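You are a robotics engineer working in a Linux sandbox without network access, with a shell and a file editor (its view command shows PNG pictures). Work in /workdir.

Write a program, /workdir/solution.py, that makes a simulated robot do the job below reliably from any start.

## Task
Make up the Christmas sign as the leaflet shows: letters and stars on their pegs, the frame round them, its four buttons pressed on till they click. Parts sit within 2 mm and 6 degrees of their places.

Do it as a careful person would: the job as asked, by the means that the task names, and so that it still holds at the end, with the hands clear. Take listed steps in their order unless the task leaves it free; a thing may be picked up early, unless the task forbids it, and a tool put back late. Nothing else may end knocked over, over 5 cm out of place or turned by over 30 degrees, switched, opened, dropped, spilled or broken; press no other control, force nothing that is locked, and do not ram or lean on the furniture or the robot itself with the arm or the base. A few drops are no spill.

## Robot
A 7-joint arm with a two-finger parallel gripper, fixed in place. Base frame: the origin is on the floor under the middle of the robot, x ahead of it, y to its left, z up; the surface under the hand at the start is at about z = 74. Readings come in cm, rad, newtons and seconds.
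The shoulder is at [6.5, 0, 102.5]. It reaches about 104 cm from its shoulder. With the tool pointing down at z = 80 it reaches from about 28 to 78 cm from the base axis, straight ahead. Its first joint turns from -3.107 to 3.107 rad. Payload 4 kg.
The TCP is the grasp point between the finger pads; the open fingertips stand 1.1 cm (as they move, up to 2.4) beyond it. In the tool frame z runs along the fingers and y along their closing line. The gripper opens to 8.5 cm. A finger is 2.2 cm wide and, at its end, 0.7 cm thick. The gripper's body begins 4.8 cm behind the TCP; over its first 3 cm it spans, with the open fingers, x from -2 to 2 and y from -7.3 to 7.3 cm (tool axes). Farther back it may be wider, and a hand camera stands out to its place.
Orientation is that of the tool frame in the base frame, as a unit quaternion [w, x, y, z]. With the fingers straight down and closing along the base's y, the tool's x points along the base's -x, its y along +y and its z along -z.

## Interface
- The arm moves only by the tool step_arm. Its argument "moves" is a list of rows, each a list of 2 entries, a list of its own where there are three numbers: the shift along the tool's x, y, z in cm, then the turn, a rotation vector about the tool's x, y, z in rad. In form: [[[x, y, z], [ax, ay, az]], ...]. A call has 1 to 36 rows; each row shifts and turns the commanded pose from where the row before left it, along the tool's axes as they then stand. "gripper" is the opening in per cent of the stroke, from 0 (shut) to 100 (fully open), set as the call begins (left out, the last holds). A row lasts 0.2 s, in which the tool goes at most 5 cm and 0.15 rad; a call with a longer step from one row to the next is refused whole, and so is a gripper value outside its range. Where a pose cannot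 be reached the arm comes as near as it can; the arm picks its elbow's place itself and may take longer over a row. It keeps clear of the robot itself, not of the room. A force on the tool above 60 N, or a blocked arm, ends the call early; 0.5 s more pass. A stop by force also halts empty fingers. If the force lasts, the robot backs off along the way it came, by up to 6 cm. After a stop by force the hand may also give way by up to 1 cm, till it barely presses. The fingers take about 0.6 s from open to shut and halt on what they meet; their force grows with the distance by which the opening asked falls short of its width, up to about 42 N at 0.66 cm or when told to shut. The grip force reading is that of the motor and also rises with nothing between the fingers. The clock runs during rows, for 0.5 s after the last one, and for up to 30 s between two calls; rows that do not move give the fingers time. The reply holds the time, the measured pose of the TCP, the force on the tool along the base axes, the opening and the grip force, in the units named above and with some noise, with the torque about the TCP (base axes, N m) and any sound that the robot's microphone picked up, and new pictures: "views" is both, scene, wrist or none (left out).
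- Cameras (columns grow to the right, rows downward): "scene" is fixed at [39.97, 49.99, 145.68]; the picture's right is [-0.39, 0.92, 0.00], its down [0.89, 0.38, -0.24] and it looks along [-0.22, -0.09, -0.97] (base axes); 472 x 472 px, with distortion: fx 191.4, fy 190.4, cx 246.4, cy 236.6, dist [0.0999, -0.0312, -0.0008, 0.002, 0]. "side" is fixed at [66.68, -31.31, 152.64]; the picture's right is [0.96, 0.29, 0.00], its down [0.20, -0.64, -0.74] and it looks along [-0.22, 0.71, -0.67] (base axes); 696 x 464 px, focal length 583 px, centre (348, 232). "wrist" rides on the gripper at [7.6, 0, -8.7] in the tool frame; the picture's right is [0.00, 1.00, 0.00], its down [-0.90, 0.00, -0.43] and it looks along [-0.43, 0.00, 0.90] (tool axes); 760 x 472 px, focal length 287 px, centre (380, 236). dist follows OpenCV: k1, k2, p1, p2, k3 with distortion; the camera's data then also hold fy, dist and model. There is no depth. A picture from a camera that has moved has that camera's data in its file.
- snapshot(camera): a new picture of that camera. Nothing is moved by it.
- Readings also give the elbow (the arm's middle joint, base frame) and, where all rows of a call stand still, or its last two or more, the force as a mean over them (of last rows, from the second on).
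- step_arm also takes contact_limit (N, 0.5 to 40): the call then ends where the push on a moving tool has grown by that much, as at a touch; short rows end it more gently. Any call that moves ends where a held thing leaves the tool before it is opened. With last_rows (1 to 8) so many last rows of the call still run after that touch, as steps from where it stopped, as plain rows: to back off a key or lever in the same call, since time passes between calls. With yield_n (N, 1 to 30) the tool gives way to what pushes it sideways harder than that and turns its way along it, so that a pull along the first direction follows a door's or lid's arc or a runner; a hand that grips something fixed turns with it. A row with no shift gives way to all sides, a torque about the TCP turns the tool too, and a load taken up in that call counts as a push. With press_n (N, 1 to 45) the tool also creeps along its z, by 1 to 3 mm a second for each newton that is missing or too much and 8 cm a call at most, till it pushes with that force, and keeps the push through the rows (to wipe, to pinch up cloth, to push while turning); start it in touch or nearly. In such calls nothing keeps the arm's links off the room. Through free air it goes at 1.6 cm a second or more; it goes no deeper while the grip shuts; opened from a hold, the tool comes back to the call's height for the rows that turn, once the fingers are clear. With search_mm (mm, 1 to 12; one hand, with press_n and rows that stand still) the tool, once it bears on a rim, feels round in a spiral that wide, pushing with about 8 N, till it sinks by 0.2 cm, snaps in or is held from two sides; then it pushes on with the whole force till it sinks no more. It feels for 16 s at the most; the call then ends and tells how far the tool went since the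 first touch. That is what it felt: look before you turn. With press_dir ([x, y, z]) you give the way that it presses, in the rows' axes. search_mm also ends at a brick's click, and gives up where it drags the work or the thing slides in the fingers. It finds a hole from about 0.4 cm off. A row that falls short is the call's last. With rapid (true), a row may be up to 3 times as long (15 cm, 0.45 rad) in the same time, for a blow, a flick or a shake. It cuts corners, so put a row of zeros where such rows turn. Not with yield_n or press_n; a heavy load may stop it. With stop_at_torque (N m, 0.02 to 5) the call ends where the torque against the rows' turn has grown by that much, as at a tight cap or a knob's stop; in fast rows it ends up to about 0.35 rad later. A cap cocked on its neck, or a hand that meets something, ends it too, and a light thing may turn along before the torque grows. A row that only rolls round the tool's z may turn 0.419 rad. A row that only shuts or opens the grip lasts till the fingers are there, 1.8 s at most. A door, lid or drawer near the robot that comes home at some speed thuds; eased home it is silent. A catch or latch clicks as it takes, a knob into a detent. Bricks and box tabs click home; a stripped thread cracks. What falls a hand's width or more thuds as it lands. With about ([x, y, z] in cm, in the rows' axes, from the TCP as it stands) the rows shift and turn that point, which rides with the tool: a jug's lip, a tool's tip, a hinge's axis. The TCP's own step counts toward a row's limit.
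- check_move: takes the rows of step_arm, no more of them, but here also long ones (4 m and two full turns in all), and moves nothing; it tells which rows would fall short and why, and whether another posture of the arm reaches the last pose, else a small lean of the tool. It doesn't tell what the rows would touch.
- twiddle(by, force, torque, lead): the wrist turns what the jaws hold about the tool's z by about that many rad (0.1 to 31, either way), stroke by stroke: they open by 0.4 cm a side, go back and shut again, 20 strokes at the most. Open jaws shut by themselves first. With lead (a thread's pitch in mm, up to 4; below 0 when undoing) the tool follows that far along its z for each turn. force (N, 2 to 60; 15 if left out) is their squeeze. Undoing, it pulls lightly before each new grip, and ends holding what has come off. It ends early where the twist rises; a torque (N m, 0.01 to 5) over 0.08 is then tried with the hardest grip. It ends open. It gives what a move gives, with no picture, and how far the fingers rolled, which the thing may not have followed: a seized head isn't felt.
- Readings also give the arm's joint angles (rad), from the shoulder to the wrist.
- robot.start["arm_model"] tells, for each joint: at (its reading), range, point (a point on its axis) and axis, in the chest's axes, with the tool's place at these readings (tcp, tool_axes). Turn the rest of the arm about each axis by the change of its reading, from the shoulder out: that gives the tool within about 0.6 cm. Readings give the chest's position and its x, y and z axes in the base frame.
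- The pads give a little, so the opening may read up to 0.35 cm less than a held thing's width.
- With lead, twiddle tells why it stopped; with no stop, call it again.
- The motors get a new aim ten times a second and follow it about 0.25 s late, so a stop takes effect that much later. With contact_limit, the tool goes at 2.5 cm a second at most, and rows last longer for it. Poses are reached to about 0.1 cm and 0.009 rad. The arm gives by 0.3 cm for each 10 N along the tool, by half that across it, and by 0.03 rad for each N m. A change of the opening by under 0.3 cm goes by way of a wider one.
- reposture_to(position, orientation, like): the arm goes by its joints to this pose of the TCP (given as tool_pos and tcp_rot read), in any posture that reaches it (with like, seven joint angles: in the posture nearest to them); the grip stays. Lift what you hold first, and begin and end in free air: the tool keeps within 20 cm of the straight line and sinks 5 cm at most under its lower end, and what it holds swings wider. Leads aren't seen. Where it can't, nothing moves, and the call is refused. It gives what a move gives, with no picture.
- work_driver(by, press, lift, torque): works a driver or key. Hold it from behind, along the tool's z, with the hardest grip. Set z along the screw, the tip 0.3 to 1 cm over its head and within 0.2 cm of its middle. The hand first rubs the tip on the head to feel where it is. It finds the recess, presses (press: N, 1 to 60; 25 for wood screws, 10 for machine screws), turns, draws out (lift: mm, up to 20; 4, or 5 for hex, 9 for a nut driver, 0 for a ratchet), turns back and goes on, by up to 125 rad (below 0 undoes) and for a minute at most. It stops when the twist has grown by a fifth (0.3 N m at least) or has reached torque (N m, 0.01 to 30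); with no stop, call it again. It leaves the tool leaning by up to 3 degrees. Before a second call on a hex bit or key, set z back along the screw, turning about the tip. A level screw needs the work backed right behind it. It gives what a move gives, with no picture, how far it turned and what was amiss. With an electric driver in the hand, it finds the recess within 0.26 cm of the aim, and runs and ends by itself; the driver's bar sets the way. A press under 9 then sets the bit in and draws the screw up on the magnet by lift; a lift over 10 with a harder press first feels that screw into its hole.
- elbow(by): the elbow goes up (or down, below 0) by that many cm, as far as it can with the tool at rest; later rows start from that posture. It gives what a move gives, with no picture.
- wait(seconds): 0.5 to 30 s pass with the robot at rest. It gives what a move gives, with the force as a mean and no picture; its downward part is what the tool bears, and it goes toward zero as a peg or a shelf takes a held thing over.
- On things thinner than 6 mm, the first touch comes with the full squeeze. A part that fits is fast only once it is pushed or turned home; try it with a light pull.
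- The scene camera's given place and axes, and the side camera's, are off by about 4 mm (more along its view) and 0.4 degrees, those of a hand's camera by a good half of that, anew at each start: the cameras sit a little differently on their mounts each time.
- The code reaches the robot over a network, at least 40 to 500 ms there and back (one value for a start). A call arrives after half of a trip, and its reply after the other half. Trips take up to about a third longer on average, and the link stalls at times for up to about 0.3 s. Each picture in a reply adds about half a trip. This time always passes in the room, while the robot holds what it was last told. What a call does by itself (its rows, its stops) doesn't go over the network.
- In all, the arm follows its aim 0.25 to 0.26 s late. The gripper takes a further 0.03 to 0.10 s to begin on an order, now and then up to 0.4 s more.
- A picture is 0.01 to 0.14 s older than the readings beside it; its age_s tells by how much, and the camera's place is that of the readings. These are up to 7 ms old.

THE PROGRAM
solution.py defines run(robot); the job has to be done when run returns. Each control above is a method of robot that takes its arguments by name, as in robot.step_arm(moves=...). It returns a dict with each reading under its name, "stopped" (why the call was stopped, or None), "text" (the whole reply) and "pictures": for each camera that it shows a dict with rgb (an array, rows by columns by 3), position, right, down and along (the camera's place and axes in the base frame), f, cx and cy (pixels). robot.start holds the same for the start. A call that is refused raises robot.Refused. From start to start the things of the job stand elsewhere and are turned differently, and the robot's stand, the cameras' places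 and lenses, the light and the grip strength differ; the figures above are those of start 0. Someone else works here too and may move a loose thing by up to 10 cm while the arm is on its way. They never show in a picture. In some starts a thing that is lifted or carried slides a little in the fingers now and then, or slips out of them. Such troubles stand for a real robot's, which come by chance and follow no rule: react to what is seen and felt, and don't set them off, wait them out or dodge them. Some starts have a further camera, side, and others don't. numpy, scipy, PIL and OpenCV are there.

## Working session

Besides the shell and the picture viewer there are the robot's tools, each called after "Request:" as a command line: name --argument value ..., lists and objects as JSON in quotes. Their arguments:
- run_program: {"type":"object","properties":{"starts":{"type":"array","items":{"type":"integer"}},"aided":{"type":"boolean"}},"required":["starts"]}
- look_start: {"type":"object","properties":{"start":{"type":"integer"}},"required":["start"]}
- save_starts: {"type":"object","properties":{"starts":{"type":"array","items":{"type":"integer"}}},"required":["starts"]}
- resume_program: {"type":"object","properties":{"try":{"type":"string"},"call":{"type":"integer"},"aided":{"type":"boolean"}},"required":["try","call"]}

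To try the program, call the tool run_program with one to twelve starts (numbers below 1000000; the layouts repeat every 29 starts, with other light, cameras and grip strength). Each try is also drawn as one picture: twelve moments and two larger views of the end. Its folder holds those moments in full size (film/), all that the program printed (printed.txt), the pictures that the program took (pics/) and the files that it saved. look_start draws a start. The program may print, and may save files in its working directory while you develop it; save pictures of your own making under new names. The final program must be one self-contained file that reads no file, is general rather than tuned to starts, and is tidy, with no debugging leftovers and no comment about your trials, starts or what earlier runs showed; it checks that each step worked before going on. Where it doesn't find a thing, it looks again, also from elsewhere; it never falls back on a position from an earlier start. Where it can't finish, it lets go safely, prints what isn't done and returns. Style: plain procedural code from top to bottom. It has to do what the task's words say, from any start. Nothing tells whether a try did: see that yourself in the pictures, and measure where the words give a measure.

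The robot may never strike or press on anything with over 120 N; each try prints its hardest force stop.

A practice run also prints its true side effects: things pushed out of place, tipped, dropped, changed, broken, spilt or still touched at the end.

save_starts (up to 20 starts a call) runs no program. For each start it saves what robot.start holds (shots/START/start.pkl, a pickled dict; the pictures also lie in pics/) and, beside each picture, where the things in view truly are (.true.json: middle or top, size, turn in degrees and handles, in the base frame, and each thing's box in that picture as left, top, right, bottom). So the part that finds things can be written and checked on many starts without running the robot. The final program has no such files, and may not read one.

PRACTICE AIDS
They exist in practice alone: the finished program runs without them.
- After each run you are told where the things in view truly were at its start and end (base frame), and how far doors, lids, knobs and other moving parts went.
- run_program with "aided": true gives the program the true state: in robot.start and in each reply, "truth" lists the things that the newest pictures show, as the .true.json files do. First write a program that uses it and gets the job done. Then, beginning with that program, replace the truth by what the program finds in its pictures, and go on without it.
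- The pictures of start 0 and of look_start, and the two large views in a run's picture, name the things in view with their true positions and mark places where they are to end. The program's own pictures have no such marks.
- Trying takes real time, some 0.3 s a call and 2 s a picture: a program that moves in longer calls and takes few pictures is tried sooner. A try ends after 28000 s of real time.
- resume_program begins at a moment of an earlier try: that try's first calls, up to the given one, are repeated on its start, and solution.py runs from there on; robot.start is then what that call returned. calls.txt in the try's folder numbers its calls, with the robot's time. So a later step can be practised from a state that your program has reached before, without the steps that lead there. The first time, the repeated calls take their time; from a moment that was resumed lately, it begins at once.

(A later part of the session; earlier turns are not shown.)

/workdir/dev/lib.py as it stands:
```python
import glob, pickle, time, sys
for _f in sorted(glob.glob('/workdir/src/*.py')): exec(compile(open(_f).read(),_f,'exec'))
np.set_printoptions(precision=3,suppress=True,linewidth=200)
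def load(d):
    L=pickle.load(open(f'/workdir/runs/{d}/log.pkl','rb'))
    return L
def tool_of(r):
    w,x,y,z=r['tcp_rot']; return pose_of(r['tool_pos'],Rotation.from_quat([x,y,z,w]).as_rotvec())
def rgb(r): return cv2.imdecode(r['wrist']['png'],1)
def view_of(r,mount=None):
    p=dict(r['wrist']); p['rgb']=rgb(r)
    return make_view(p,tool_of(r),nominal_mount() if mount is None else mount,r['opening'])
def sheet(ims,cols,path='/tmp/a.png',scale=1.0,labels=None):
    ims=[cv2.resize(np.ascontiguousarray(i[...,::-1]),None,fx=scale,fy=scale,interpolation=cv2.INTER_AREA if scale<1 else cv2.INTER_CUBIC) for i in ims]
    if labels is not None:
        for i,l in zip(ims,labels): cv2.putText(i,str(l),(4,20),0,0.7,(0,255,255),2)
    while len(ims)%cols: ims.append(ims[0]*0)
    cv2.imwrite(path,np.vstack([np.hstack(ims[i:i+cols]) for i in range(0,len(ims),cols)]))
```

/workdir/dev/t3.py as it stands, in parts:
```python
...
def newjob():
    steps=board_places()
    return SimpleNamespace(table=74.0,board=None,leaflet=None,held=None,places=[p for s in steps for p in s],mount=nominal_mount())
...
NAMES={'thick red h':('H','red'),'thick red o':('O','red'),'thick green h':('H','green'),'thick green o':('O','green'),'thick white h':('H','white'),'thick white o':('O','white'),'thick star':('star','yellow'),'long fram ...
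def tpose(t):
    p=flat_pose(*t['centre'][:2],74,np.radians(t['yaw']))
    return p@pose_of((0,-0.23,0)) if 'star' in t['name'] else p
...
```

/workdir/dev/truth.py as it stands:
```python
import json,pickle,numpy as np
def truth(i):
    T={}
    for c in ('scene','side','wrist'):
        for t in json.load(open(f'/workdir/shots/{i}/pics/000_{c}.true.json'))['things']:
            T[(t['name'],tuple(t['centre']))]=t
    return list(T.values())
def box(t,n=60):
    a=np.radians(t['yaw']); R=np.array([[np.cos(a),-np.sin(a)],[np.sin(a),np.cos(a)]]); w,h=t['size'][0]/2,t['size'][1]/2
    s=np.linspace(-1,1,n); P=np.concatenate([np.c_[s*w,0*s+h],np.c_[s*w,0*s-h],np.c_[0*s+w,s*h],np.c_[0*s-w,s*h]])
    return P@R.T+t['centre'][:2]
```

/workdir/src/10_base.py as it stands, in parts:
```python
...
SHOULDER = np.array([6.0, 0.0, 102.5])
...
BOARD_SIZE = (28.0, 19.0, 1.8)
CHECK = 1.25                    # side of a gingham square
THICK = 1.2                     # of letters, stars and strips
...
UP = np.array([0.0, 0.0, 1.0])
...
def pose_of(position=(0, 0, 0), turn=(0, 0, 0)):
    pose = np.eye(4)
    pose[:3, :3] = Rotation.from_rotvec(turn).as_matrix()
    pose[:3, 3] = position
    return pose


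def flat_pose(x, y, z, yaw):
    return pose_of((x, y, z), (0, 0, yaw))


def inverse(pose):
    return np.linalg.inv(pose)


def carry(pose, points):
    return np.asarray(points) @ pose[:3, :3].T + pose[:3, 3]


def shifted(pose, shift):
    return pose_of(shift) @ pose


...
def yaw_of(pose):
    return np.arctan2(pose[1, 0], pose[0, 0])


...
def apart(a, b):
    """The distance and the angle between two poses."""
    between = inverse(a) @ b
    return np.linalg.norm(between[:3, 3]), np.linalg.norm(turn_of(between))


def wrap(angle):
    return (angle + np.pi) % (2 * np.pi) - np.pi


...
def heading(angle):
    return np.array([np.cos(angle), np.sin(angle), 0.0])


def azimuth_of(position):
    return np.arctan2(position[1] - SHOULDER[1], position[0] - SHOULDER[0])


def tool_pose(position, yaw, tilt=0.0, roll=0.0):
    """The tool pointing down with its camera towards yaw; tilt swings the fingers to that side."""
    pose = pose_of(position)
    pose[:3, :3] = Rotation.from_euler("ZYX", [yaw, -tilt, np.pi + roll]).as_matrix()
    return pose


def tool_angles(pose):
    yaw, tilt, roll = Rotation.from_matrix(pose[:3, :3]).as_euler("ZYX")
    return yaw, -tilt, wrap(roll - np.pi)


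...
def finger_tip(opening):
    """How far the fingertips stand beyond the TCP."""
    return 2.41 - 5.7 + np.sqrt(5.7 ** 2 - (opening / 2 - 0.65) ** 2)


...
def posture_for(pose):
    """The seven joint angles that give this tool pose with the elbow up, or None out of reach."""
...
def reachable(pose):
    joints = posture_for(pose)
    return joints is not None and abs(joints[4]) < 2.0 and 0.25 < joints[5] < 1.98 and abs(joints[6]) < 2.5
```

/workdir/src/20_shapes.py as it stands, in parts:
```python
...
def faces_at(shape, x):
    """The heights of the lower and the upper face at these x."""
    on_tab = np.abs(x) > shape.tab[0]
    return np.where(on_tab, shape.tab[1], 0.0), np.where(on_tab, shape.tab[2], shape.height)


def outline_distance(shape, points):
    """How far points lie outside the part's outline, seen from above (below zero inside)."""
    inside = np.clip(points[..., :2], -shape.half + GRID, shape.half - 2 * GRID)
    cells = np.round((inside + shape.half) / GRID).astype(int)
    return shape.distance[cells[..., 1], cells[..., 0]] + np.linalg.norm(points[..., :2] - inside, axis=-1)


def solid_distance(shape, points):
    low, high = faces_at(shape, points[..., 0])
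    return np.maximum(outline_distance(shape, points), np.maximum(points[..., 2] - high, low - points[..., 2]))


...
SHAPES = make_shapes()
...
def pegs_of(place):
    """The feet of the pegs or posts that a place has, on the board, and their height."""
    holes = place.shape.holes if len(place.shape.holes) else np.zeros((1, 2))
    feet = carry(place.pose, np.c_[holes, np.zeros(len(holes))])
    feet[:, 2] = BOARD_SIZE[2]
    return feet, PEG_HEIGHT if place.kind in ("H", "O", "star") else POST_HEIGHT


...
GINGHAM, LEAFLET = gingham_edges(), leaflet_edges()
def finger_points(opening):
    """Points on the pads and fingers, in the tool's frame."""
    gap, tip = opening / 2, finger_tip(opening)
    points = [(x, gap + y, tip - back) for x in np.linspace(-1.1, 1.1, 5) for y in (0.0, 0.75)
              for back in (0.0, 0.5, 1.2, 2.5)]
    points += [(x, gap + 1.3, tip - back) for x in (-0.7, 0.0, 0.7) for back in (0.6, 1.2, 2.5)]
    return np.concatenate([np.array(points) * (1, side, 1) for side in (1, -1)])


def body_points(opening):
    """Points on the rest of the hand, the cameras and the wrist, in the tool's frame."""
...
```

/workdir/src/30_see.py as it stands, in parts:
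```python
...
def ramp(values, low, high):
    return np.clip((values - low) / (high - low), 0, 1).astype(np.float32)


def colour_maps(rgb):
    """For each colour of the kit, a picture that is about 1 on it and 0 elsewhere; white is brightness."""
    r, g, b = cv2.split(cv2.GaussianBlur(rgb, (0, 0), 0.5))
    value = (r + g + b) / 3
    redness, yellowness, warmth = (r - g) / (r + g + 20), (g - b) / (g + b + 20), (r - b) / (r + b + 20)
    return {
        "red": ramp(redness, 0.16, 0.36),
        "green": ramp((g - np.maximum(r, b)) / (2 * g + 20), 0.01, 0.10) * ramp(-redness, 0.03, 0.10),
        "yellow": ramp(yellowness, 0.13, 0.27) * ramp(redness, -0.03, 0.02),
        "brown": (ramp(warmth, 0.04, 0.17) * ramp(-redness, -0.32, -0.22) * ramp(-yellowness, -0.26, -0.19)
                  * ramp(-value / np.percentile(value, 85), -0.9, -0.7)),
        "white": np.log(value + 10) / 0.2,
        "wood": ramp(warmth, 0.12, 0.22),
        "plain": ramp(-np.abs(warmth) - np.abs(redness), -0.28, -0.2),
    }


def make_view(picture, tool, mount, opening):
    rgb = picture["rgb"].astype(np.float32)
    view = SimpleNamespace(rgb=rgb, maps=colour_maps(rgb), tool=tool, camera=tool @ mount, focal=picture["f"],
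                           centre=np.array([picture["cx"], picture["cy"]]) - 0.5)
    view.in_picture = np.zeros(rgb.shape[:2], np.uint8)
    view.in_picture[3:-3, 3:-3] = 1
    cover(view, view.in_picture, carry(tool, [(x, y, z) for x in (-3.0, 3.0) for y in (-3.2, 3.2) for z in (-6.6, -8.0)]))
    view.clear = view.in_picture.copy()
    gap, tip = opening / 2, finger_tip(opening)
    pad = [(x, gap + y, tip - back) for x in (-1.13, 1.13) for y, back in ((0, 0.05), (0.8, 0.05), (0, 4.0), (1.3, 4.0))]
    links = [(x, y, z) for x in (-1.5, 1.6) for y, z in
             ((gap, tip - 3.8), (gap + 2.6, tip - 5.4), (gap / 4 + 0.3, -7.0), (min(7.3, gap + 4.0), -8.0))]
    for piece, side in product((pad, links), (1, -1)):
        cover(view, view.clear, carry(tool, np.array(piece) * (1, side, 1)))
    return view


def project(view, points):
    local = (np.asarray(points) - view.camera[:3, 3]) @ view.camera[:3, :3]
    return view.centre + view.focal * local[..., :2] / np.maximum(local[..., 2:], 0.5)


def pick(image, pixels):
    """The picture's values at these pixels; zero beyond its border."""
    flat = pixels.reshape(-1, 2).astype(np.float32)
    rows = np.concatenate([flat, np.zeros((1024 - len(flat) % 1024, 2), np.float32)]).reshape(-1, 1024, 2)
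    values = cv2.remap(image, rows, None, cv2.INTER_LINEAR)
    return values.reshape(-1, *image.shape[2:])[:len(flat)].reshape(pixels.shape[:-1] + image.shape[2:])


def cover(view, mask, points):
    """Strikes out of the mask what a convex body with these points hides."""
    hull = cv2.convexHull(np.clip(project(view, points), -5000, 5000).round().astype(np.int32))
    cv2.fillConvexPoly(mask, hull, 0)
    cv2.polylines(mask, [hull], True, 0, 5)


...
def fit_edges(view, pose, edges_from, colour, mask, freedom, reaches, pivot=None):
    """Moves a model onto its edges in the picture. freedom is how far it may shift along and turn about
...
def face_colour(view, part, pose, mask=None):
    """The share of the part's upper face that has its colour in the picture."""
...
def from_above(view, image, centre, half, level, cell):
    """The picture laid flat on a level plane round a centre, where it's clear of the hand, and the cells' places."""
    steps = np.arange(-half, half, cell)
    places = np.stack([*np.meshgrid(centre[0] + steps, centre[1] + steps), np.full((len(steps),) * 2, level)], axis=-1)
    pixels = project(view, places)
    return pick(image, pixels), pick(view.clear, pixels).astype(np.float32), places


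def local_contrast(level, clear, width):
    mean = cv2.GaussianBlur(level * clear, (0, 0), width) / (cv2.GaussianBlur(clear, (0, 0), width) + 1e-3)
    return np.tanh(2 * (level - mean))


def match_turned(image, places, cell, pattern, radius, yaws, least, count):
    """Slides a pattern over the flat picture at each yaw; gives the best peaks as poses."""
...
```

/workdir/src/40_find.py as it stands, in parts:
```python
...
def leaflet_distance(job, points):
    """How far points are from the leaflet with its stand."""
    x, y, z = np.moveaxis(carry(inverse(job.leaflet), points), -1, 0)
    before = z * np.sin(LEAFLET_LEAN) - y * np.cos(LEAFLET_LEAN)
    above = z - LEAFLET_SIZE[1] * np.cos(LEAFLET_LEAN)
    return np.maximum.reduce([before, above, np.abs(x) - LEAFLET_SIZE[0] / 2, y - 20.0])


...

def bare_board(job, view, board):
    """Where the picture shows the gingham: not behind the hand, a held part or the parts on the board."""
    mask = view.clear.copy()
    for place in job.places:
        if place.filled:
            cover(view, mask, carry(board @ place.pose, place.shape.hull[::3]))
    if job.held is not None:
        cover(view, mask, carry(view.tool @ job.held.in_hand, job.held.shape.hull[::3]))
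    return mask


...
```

View /tmp/a.png

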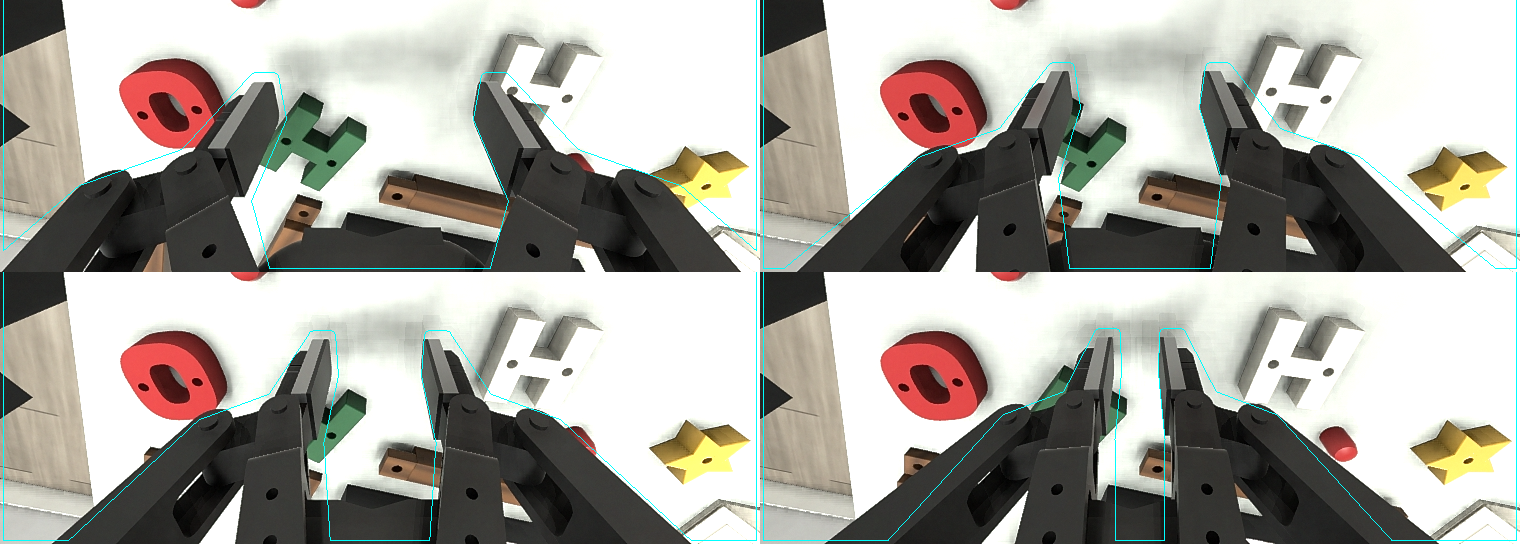

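```bash
cd /workdir; python3 - <<'E'
s=open('src/30_see.py').read()
s=s.replace('''    cover(view, view.in_picture, carry(tool, [(x, y, z) for x in (-3.0, 3.0) for y in (-3.2, 3.2) for z in (-6.6, -8.0)]))
''','''    cover(view, view.in_picture, carry(tool, list(product((-3.0, 2.8), (-3.2, 3.2), (-5.8, -8.0)))))
''')
s=s.replace("(gap + 2.6, tip - 5.4)","(gap + 2.9, tip - 5.2)").replace("(min(7.3, gap + 4.0), -8.0)","(min(7.3, gap + 4.6), -8.0)")
s=s.replace('''"wood": ramp(warmth, 0.12, 0.22),''','''"warmth": warmth,''')
open('src/30_see.py','w').write(s)
s=open('src/20_shapes.py').read()
s=s.replace('''for x in np.linspace(-1.1, 1.1, 5) for y in (0.0, 0.75)
              for back in (0.0, 0.5, 1.2, 2.5)]
    points += [(x, gap + 1.3, tip - back) for x in (-0.7, 0.0, 0.7) for back in (0.6, 1.2, 2.5)]''','''for x in np.linspace(-1.1, 1.1, 7) for y in (0.0, 0.4, 0.75)
              for back in (0.0, 0.6, 1.3, 2.5)]
    points += [(x, gap + y, tip - back) for x in np.linspace(-0.7, 0.7, 5)
               for y, back in ((1.0, 0.5), (1.2, 0.9), (1.3, 1.5), (1.3, 2.5))]''')
open('src/20_shapes.py','w').write(s)
s=open('src/40_find.py').read()
a=s.index('def bare_board')
s=s[:a]+'''def past_hand(job, view):
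    """Where the picture shows neither the hand nor the part in it."""
    mask = view.clear.copy()
    if job.held is not None:
        cover(view, mask, carry(view.tool @ job.held.in_hand, job.held.shape.hull[::3]))
    return mask


def bare_board(job, view, board):
    """Where the picture shows the gingham: not behind the hand or the parts on the board."""
    mask = past_hand(job, view)
    for place in job.places:
        if place.filled:
            cover(view, mask, carry(board @ place.pose, place.shape.hull[::3]))
    return mask


def board_marks(job, view, board):
    """How many of the pegs and parts on the board are in sight, and how many of them show where they should."""
    mask, bare, results = past_hand(job, view), bare_board(job, view, board), []
    cloth = project(view, carry(board, GINGHAM[0][::5]))
    cloth = pick(view.maps["warmth"], cloth[pick(bare, cloth) > 0])
    for place in job.places:
        if place.filled and place.shape.radius < 5:
            if pick(mask, project(view, carry(board @ place.pose, place.shape.face))).mean() > 0.6:
                results.append(face_colour(view, place, board @ place.pose, mask) > 0.75)
        elif not place.filled and place.shape.radius < 5 and len(cloth):
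            feet, height = pegs_of(place)
            pixels = project(view, carry(board, feet + (height - 0.3) * UP))
            shown = pick(mask if place.kind == "button" else bare, pixels) > 0
            results += list(pick(view.maps["warmth"], pixels[shown]) > np.median(cloth) + 0.07)
    return len(results), sum(results)


def fit_board(job, view, board, reaches=(6, 3, 2), loose=1.0):
    """The board's pose near a first guess as this picture has it, with its edges; None if it isn't there."""
    freedom = np.array([1.0, 1.0, 0.03 * loose, 0.001 * loose, 0.001 * loose, 0.1])
    board, edges = fit_edges(view, board, lambda eye: GINGHAM, "white", bare_board(job, view, board), freedom, reaches)
    in_sight, shown = board_marks(job, view, board)
    print('   board fit', edges.good.sum(), edges.visible.sum(), 'marks', shown, in_sight)  #DBG
    if edges.good.sum() < max(25, 0.6 * edges.visible.sum()) or in_sight < 2 or shown < 0.7 * in_sight:
        return None
    return SimpleNamespace(pose=board, edges=edges, marks=shown)


def find_gingham(job, view, centre, half):
    """Searches the picture round a centre for the gingham. The pose may be off by some squares or a half turn."""
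    cell, level, mask = 0.25, job.table + BOARD_SIZE[2], past_hand(job, view)
    image, _, places = from_above(view, view.maps["white"], centre, half + 15, level, cell)
    plain = from_above(view, view.maps["plain"] * mask, centre, half + 15, level, cell)[0]

    def pattern(points):
        x, y = points[..., 0] + BOARD_SIZE[0] / 2, BOARD_SIZE[1] / 2 - points[..., 1]
        inside = (x > 0) & (x < BOARD_SIZE[0]) & (y > 0) & (y < BOARD_SIZE[1])
        return inside * (np.sin(np.pi * x / CHECK) + np.sin(np.pi * y / CHECK))

    image = local_contrast(image, plain, 1.5 / cell) * plain
    for guess in match_turned(image, places, cell, pattern, 17.0, np.arange(0, np.pi, 0.045), 0.12, 1):
        pose, edges = fit_edges(view, shifted(guess, -BOARD_SIZE[2] * UP), lambda eye: GINGHAM, "white", mask,
                                np.array([1.0, 1.0, 0.3, 0.01, 0.01, 0.1]), (4, 2))
        if edges.good.sum() > 80:
            return pose
    return None


def find_board(job, view, centre, half):
    """Finds the gingham, and tells by the pegs and parts on it just where and which way round the board lies."""
    guess = find_gingham(job, view, centre, half)
    if guess is None:
        return None
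    half_turn = flat_pose(23 * CHECK - BOARD_SIZE[0], BOARD_SIZE[1] - 15 * CHECK, 0, np.pi)
    poses = [way @ pose_of((2 * CHECK * i, 2 * CHECK * j, 0)) for way in (guess, guess @ half_turn)
             for i, j in product(range(-3, 4), range(-3, 4))]
    fitted = fit_board(job, view, max(poses, key=lambda pose: board_marks(job, view, pose)[1]), (3, 2), loose=10)
    return fitted if fitted is not None and fitted.marks >= 5 else None


def laid_flat(job, pose):
    return flat_pose(pose[0, 3], pose[1, 3], job.table, yaw_of(pose))


def note_clutter(job, view):
    """Strikes from the map of unknown things all cells where this picture shows bare table."""
    smooth = cv2.GaussianBlur(view.maps["white"], (0, 0), 1.2)
    busy = (np.hypot(*np.gradient(smooth)) > 0.15) | (view.maps["plain"] < 0.5)
    busy = cv2.morphologyEx(busy.astype(np.uint8), cv2.MORPH_CLOSE, np.ones((13, 13), np.uint8))
    bare = cv2.dilate(1 - busy, np.ones((7, 7), np.uint8)) * view.clear
    job.clutter = job.clutter[pick(bare, project(view, job.clutter)) == 0]


'''
open('src/40_find.py','w').write(s)
E
cat > src/45_plan.py <<'E'
# ---------------------------------------------------------------- choosing grips

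TIP_GAP = 0.25                  # between the fingertips and the underside of a held part
PLAY = 0.7                      # the fingers open this much wider than a part
TILTS = (0.0, 0.12, 0.24, -0.15, 0.36, -0.3, 0.48, 0.6, 0.7, 0.8, 0.9)


def holds_of(kind):
    """The ways to hold a part: the middle between the pads, the side of the camera, the width and a cost."""
    quarter = np.pi / 2
    if kind == "H":
        return ([(0.0, y, yaw, 4.2, 0.15 * abs(y)) for y in (0.0, 1.4, -1.4) for yaw in (quarter, -quarter)]
                + [(x, 0.0, yaw, 5.0, 0.25) for x in (1.45, -1.45) for yaw in (0.0, np.pi)])
    if kind == "O":
        return [(0.0, 0.0, k * quarter, 4.16 if k % 2 else 4.96, 0.0) for k in range(4)]
    if kind == "star":
        return [(*(0.31 * heading(yaw + quarter)[:2]), yaw + turn, 4.18, 0.0)
                for yaw in np.arange(5) * 2 * np.pi / 5 for turn in (0.0, np.pi)]
    if kind == "button":
        return [(0.0, 0.0, yaw, 1.6, 0.0) for yaw in np.arange(16) * np.pi / 8]
    # A strip is held so that the camera has one of its holes in sight.
    offsets = (3.7, 4.4, 5.1, 5.8, 6.5) if kind == "long strip" else (0.0, 0.8, 1.6)
    return [(x * np.cos(yaw), 0.0, yaw, 1.8, 0.05 * x) for x in offsets for yaw in (0.0, np.pi)]


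def grip_pose(hold, tilt):
    """The tool in the part's frame, with what the pads touch centred on the hold."""
    x, y, yaw, width, _ = hold
    pad = np.array(list(product(np.linspace(-1.1, 1.1, 23), [0.0], finger_tip(width) - np.linspace(0, 2, 21))))
    pad = carry(tool_pose((0, 0, 0), 0.0, tilt), pad)
    height = TIP_GAP - pad[:, 2].min()
    touching = pad[pad[:, 2] + height < THICK - 0.1, 0]
    return tool_pose((x, y, height) - (touching.min() + touching.max()) / 2 * heading(yaw), yaw, tilt)


def things_about(job, but=None):
    """The shape and pose of everything of the kit that lies about."""
    things = [(SHAPES["board"], job.board)] + [(p.shape, job.board @ p.pose) for p in job.places if p.filled]
    return things + [(part.shape, part.pose) for part in job.loose if part is not but]


def clearance(job, points, floor=0.0, but=None):
    """How far the points stay from the pegs and from the kit's things that stand above a floor."""
    least, middle = 9.0, points.mean(axis=0)
    spread = np.linalg.norm(points[:, :2] - middle[:2], axis=1).max() + 3.0
    for shape, pose in things_about(job, but):
        if pose[2, 3] + shape.height > floor + 0.1 and np.linalg.norm((pose[:3, 3] - middle)[:2]) < shape.radius + spread:
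            least = min(least, solid_distance(shape, carry(inverse(pose), points)).min())
    offsets = carry(inverse(job.board), points)[:, None] - job.peg_tops
    return min(least, np.maximum(np.linalg.norm(offsets[..., :2], axis=2) - 0.27, offsets[..., 2]).min())


def crowding(job, tool, opening, floor, but=None):
    """A cost for the nearness of the hand to other things: 0 with room to spare, over 3 where it would touch."""
    fingers, body = carry(tool, finger_points(opening)), carry(tool, body_points(opening))
    cost = 12 * max(0.3 - clearance(job, fingers, floor, but), 0)
    cost += 5 * max(1.0 - min(clearance(job, body), body[:, 2].min() - job.table), 0)
    if job.leaflet is not None:
        cost += 3 * max(2.0 - leaflet_distance(job, np.r_[fingers, body]).min(), 0)
    low = np.r_[fingers[::3], body[body[:, 2] < job.table + 4.5]]
    near = job.clutter[np.linalg.norm(job.clutter[:, :2] - tool[:2, 3], axis=1) < 12]
    under = (np.linalg.norm(near[:, None, :2] - low[:, :2], axis=2) < 0.45).any(axis=1)
    return cost + min(0.3 * under.sum(), 3.0)


def entry_height(place):
    """How far above its seat a part meets its pegs."""
    return BOARD_SIZE[2] + pegs_of(place)[1] - place.pose[2, 3] - faces_at(place.shape, np.array(99.0))[0]


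def within_reach(tool, rise):
    return reachable(tool) and reachable(shifted(tool, rise * UP))


def seated_tool(job, place, turn, in_hand):
    """The tool's pose that seats a part at its place, or None. A strip leans a little where it's too far else."""
    seat = job.board @ place.pose @ flat_pose(0, 0, 0, turn)
    for lean in (0.0, 0.03, -0.03, 0.06, -0.06, 0.09, -0.09, 0.12, -0.12) if place.shape.radius > 5 else (0.0,):
        middle = pose_of((0, 0, np.mean(place.shape.tab[1:])))
        tool = shifted(seat, 0.9 * abs(lean) * UP) @ middle @ pose_of(turn=(lean, 0, 0)) @ inverse(in_hand @ middle)
        if within_reach(tool, entry_height(place) + 0.7):
            return tool, abs(lean)
    return None, 0.0


def best_seating(job, place, in_hand, width):
    """The cost and the turn of the best way round to set a part on its place with this grip."""
    options = [(np.inf, 0.0)]
    turns = place.shape.turns or 16
    for turn in np.arange(turns) * 2 * np.pi / turns:
        tool, lean = seated_tool(job, place, turn, in_hand)
        if tool is not None:
            sight = outline_distance(SHAPES["board"], carry(inverse(job.board) @ tool, (5.0, 0.0, 0.0)))
            cost = 8 * lean + 0.12 * posture_for(tool)[6] ** 2 + 0.12 * max(sight + 2, 0)
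            if cost < min(options)[0]:
                options.append((cost + crowding(job, tool, width + 0.5, (job.board @ place.pose)[2, 3]), turn))
    return min(options)


def plan_grip(job, part, place):
    """The best grip that takes this part from where it lies to the place (or just up, with no place), or None."""
    best = None
    for hold, tilt in sorted(product(holds_of(part.kind), TILTS), key=lambda pair: pair[0][4] + 2 * abs(pair[1])):
        cost = hold[4] + 2 * abs(tilt)
        if best is not None and cost > best.cost:
            break
        grip = grip_pose(hold, tilt)
        tool = part.pose @ grip
        if not within_reach(tool, 3.5):
            continue
        cost += 0.12 * posture_for(tool)[6] ** 2 + crowding(job, tool, hold[3] + PLAY, part.pose[2, 3], part)
        cost += 2.5 * sum(abs(tool[:3, 1] @ failed[:3, 1]) > 0.95 and apart(tool, failed)[0] < 1.2
                          for failed in job.failed_grips)
        if place is not None and (best is None or cost < best.cost):
            cost += best_seating(job, place, inverse(grip), hold[3])[0]
        if cost < (np.inf if best is None else best.cost):
            best = SimpleNamespace(cost=cost, part=part, place=place, grip=grip, width=hold[3])
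    return best


def parts_for(job, place):
    return [part for part in job.loose if (part.kind, part.colour) == (place.kind, place.colour)]


def plan_for(job, place):
    plans = [plan_grip(job, part, place) for part in parts_for(job, place)]
    return min((plan for plan in plans if plan is not None), key=lambda plan: plan.cost, default=None)


def pair_cost(job, first, second):
    """What it costs to fill two places in this order; the first part is in the fingers' way for the second."""
    plans = [plan_for(job, first)]
    first.filled = True
    plans.append(plan_for(job, second))
    first.filled = False
    return sum(30.0 if plan is None else plan.cost for plan in plans)


E
cat > dev/t7.py <<'E'
from t3 import *
from truth import truth
def setup(i):
    T=truth(i); job=newjob(); job.board=tpose([t for t in T if 'board' in t['name']][0]); job.failed_grips=[]; job.clutter=np.zeros((0,3))
    job.loose=[SimpleNamespace(kind=NAMES[t['name']][0],colour=NAMES[t['name']][1],shape=SHAPES[NAMES[t['name']][0]],pose=tpose(t)) for t in T if t['name'] in NAMES]
    job.peg_tops=np.concatenate([pegs_of(p)[0]+pegs_of(p)[1]*UP for p in job.places if p.shape.radius<5])
    return job
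if __name__=='__main__':
  for i in range(29):
    job=setup(i); P=job.places; out=[]; t0=time.time()
    for k in (0,2,4):
        if pair_cost(job,P[k+1],P[k])+0.5<pair_cost(job,P[k],P[k+1]): P[k],P[k+1]=P[k+1],P[k]
        for p in P[k:k+2]: p.filled=True
    for p in P: p.filled=False
    for p in P[:15]:
        pl=plan_for(job,p)
        if pl is None: out.append(p.kind[0]+('NONE' if parts_for(job,p) else '-'))
        else:
            out.append(f'{p.kind[0]}{pl.cost:.1f}'); job.loose.remove(pl.part) if False else None; job.loose=[q for q in job.loose if q is not pl.part]
        p.filled=True
    print(i,*out,f'{time.time()-t0:.0f}s')
E
cd dev; python3 t7.py
```

```text
0 H0.5 O0.3 H0.6 O0.3 H0.5 O1.8 s0.3 s0.5 l1.1 l0.8 s0.2 s0.3 b0.9 b0.5 b0.1 6s
1 H0.6 O0.3 H0.5 O0.6 H1.8 O0.5 s0.9 s1.7 l2.0 l0.9 s0.1 s0.2 b0.9 b0.8 b0.1 7s
2 H0.6 O0.3 H0.6 O0.3 H0.5 O0.5 s0.0 s0.3 l1.1 l0.8 s0.1 s0.1 b0.5 b0.5 b0.1 7s
3 H0.6 O0.3 H0.6 O0.5 H1.4 O0.5 s0.3 s0.9 l1.1 l0.9 s0.1 s0.7 b0.8 b0.5 b0.1 7s
4 H0.5 O0.3 H0.6 O0.4 H0.6 O0.4 s0.6 s0.9 l1.1 l0.9 s0.2 s0.6 b0.5 b0.5 b0.1 6s
5 H0.6 O0.5 H0.5 O0.4 H0.6 O1.1 s0.0 s0.0 l1.0 l0.8 s0.1 s0.2 b0.5 b0.5 b0.1 7s
6 H0.6 O0.4 H0.5 O0.5 H0.6 O0.3 s0.1 s0.3 l1.1 l0.8 s0.1 s0.2 b0.5 b0.5 b0.1 7s
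7 H0.6 O0.5 H0.6 O0.6 H0.6 O0.3 s0.3 s0.6 l1.0 l0.8 s0.1 s0.2 b0.5 b0.6 b0.0 6s
8 H0.6 O0.2 H0.6 O0.4 H0.5 O0.3 s1.0 s1.1 l1.1 l0.8 s0.1 s0.1 b0.6 b0.5 b0.1 6s
9 H0.5 O0.3 H1.4 O0.4 H0.6 O0.7 s0.0 s0.6 l1.0 l0.7 s0.1 s0.2 b0.5 b0.5 b0.0 6s
10 H1.4 O0.4 H0.6 O0.5 H0.6 O0.4 s0.1 s0.3 l1.1 l0.8 s0.1 s0.2 b0.5 b0.6 b0.0 6s
11 H0.6 O0.3 H1.0 O0.4 H0.6 O0.2 s0.0 s1.8 l1.0 l0.7 s0.1 s0.2 b0.4 b0.6 b0.0 6s
12 H0.6 O0.2 H1.4 O0.3 H0.6 ONONE s0.0 s0.0 l1.0 l0.8 s0.2 s0.2 b0.5 b0.5 b0.1 6s
13 H0.6 O0.3 H0.6 O0.5 H1.3 O0.5 s0.8 s1.2 l2.6 l0.8 s0.1 s0.1 b0.9 b1.1 b0.0 7s
14 H0.5 O0.3 H0.6 O0.4 H0.5 O0.7 s0.0 s0.9 l1.2 l0.7 s0.1 s0.2 b0.4 b0.8 b0.9 5s
15 O2.5 H0.7 H1.4 O0.2 H0.4 O0.6 s0.1 s1.9 l1.0 l0.6 s0.2 s2.8 b0.7 b0.4 b0.2 6s
16 H0.5 O0.3 H0.6 O0.6 H0.6 O0.3 s0.3 s0.6 l1.1 l0.8 s0.1 s0.1 b0.5 b0.5 b0.3 5s
17 H0.5 O0.3 H0.5 O0.5 H0.6 O0.2 s0.0 s0.1 l1.1 l0.7 s0.2 s0.3 b0.5 b0.6 b0.0 6s
18 H0.5 O0.2 H0.6 O0.4 H0.6 O0.3 s0.1 s0.3 l1.1 l0.8 s0.2 s0.4 b0.6 b0.4 b0.2 6s
19 H0.6 O0.3 H1.1 O0.3 H0.4 O0.5 s0.1 s0.0 l1.1 l0.8 s0.2 s0.2 b0.6 b0.4 b0.1 5s
20 H0.5 O0.3 H0.6 O0.5 H0.6 O0.3 s0.1 s0.1 l1.0 l0.8 s0.2 s9.1 b0.1 b0.0 b0.6 5s
21 H0.6 O1.0 H0.6 O0.5 H0.6 O0.4 s0.3 s0.5 l1.2 l0.9 s0.1 s0.1 b0.9 b0.5 b0.1 7s
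22 H0.5 O0.2 H0.5 O0.3 H0.6 O0.3 s0.5 s0.5 l1.1 l0.9 s0.2 s0.1 b0.1 b0.0 b0.6 5s
23 H0.6 O0.4 H0.6 O0.4 H0.5 O0.3 s0.0 s0.6 l1.1 l0.8 s0.1 s0.2 b0.5 b0.5 b0.0 6s
24 O2.6 H0.4 H0.4 O0.4 H1.7 O0.2 s0.1 s1.9 l0.9 l0.5 s0.2 s1.1 b0.7 b0.3 b0.5 6s
25 H0.6 O0.5 H0.6 O0.4 H0.6 O1.0 s0.0 s0.3 l1.0 l0.8 s0.1 s0.2 b0.5 b0.5 b0.0 8s
26 H0.6 O0.4 H0.6 O0.4 H0.6 O0.3 s0.1 s0.8 l1.0 l0.9 s0.1 s0.1 b0.0 b0.1 b0.5 7s
27 H0.6 O0.3 H0.6 O0.6 H0.6 O0.3 s0.9 s0.8 l1.4 l0.9 s0.2 s0.1 b0.9 b0.8 b0.1 9s
28 H0.6 O0.4 H0.6 O0.4 H0.6 O0.3 s0.3 s0.6 l1.1 l0.9 s0.1 s0.1 b0.5 b0.5 b0.1 6s
```

```bash
cd /workdir/dev; cat > t8.py <<'E'
from t7 import *
for i,k,c in ((12,'O','white'),(20,'short strip','brown'),(15,'short strip','brown'),(13,'long strip','brown')):
    job=setup(i)
    for p in job.loose:
        if (p.kind,p.colour)==(k,c):
            pl=plan_grip(job,p,None)
            print(i,k,p.pose[:2,3],np.linalg.norm((p.pose[:3,3]-SHOULDER)[:2]),np.degrees(wrap(yaw_of(p.pose)-azimuth_of(p.pose[:3,3]))),pl and (pl.cost,np.array(tool_angles(pl.grip))))
    for q in job.places:
        if (q.kind,q.colour)==(k,c):
            P=job.board@q.pose; print('  place',np.linalg.norm((P[:3,3]-SHOULDER)[:2]),np.degrees(wrap(yaw_of(P)-azimuth_of(P[:3,3]))))
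            for r in job.places[:8]: r.filled=k!='O'
            for p in parts_for(job,q):
                pl=plan_grip(job,p,q); print('     ',pl and (pl.cost,pl.grip[:3,3],np.array(tool_angles(pl.grip)),best_seating(job,q,inverse(pl.grip),pl.width)))
E
python3 t8.py
```

```text
12 O [73.3 45.6] 81.2936036844228 107.87988011034443 (np.float64(0.7423169717195756), array([-1.571,  0.36 , -0.   ]))
  place 48.67796807881817 -93.55155062003026
      None
20 short strip [36.7 39.4] 49.9484734501466 -5.074712780164717 (np.float64(0.040911957755012086), array([ 0., -0.,  0.]))
20 short strip [62.  17.2] 58.58190847010705 27.92603397005407 (np.float64(5.548507153311828), array([ 0., -0.,  0.]))
  place 60.955780684990614 -157.53665679453113
      (np.float64(0.18369397088391984), array([0.8  , 0.   , 2.655]), array([ 0., -0.,  0.]), (np.float64(0.14278201312890776), np.float64(3.141592653589793)))
      (np.float64(5.691752415247169), array([0.   , 0.   , 2.655]), array([ 0., -0.,  0.]), (np.float64(0.14324526193534112), np.float64(3.141592653589793)))
  place 56.405786946760394 177.04351741500784
      (np.float64(0.1660226016816046), array([0.8  , 0.   , 2.655]), array([ 0., -0.,  0.]), (np.float64(0.12511064392659252), np.float64(3.141592653589793)))
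      (np.float64(5.678426670062785), array([0.   , 0.   , 2.655]), array([ 0., -0.,  0.]), (np.float64(0.1299195167509565), np.float64(3.141592653589793)))
15 short strip [ 48.5 -52.9] 67.8576451109232 -35.77848748956562 (np.float64(0.04679289719430785), array([ 0., -0.,  0.]))
15 short strip [ 10.4 -49.2] 49.39635614091388 -175.11041756103123 (np.float64(0.0008739357931625565), array([ 3.142, -0.   ,  0.   ]))
  place 63.16613016482805 -37.6681405803209
      (np.float64(0.22345908973588588), array([0.   , 0.   , 2.655]), array([ 0., -0.,  0.]), (np.float64(0.17666619254157803), np.float64(0.0)))
      (np.float64(0.17754012833474062), array([0.   , 0.   , 2.655]), array([ 3.142, -0.   ,  0.   ]), (np.float64(0.17666619254157806), np.float64(3.141592653589793)))
  place 51.51465810815403 -13.928341939153707
      (np.float64(0.18348434869181304), array([0.   , 0.   , 2.655]), array([ 0., -0.,  0.]), (np.float64(0.1366914514975052), np.float64(0.0)))
      (np.float64(0.13756538729066775), array([0.   , 0.   , 2.655]), array([ 3.142, -0.   ,  0.   ]), (np.float64(0.1366914514975052), np.float64(3.141592653589793)))
13 long strip [42.4 30.4] 47.42488798089037 -84.86744556012704 (np.float64(0.4216140840497728), array([ 0., -0.,  0.]))
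13 long strip [47.5 34. ] 53.649324320069496 -85.32697786007469 (np.float64(0.4273054340193746), array([ 0., -0.,  0.]))
  place 75.71697772361534 -85.22961827618566
      (np.float64(2.5606265549349896), array([5.692, 0.   , 2.872]), array([ 0. , -0.3,  0. ]), (np.float64(1.6064111776480277), np.float64(3.141592653589793)))
      (np.float64(2.58308019076183), array([5.692, 0.   , 2.872]), array([ 0. , -0.3,  0. ]), (np.float64(1.6064111776480277), np.float64(3.141592653589793)))
  place 58.59402089293359 -83.83077342196097
      (np.float64(0.812978337531198), array([4.4  , 0.   , 2.655]), array([ 0., -0.,  0.]), (np.float64(0.3611843761948571), np.float64(0.0)))
      (np.float64(0.8191528983111044), array([4.4  , 0.   , 2.655]), array([ 0., -0.,  0.]), (np.float64(0.3611843761948571), np.float64(0.0)))
```

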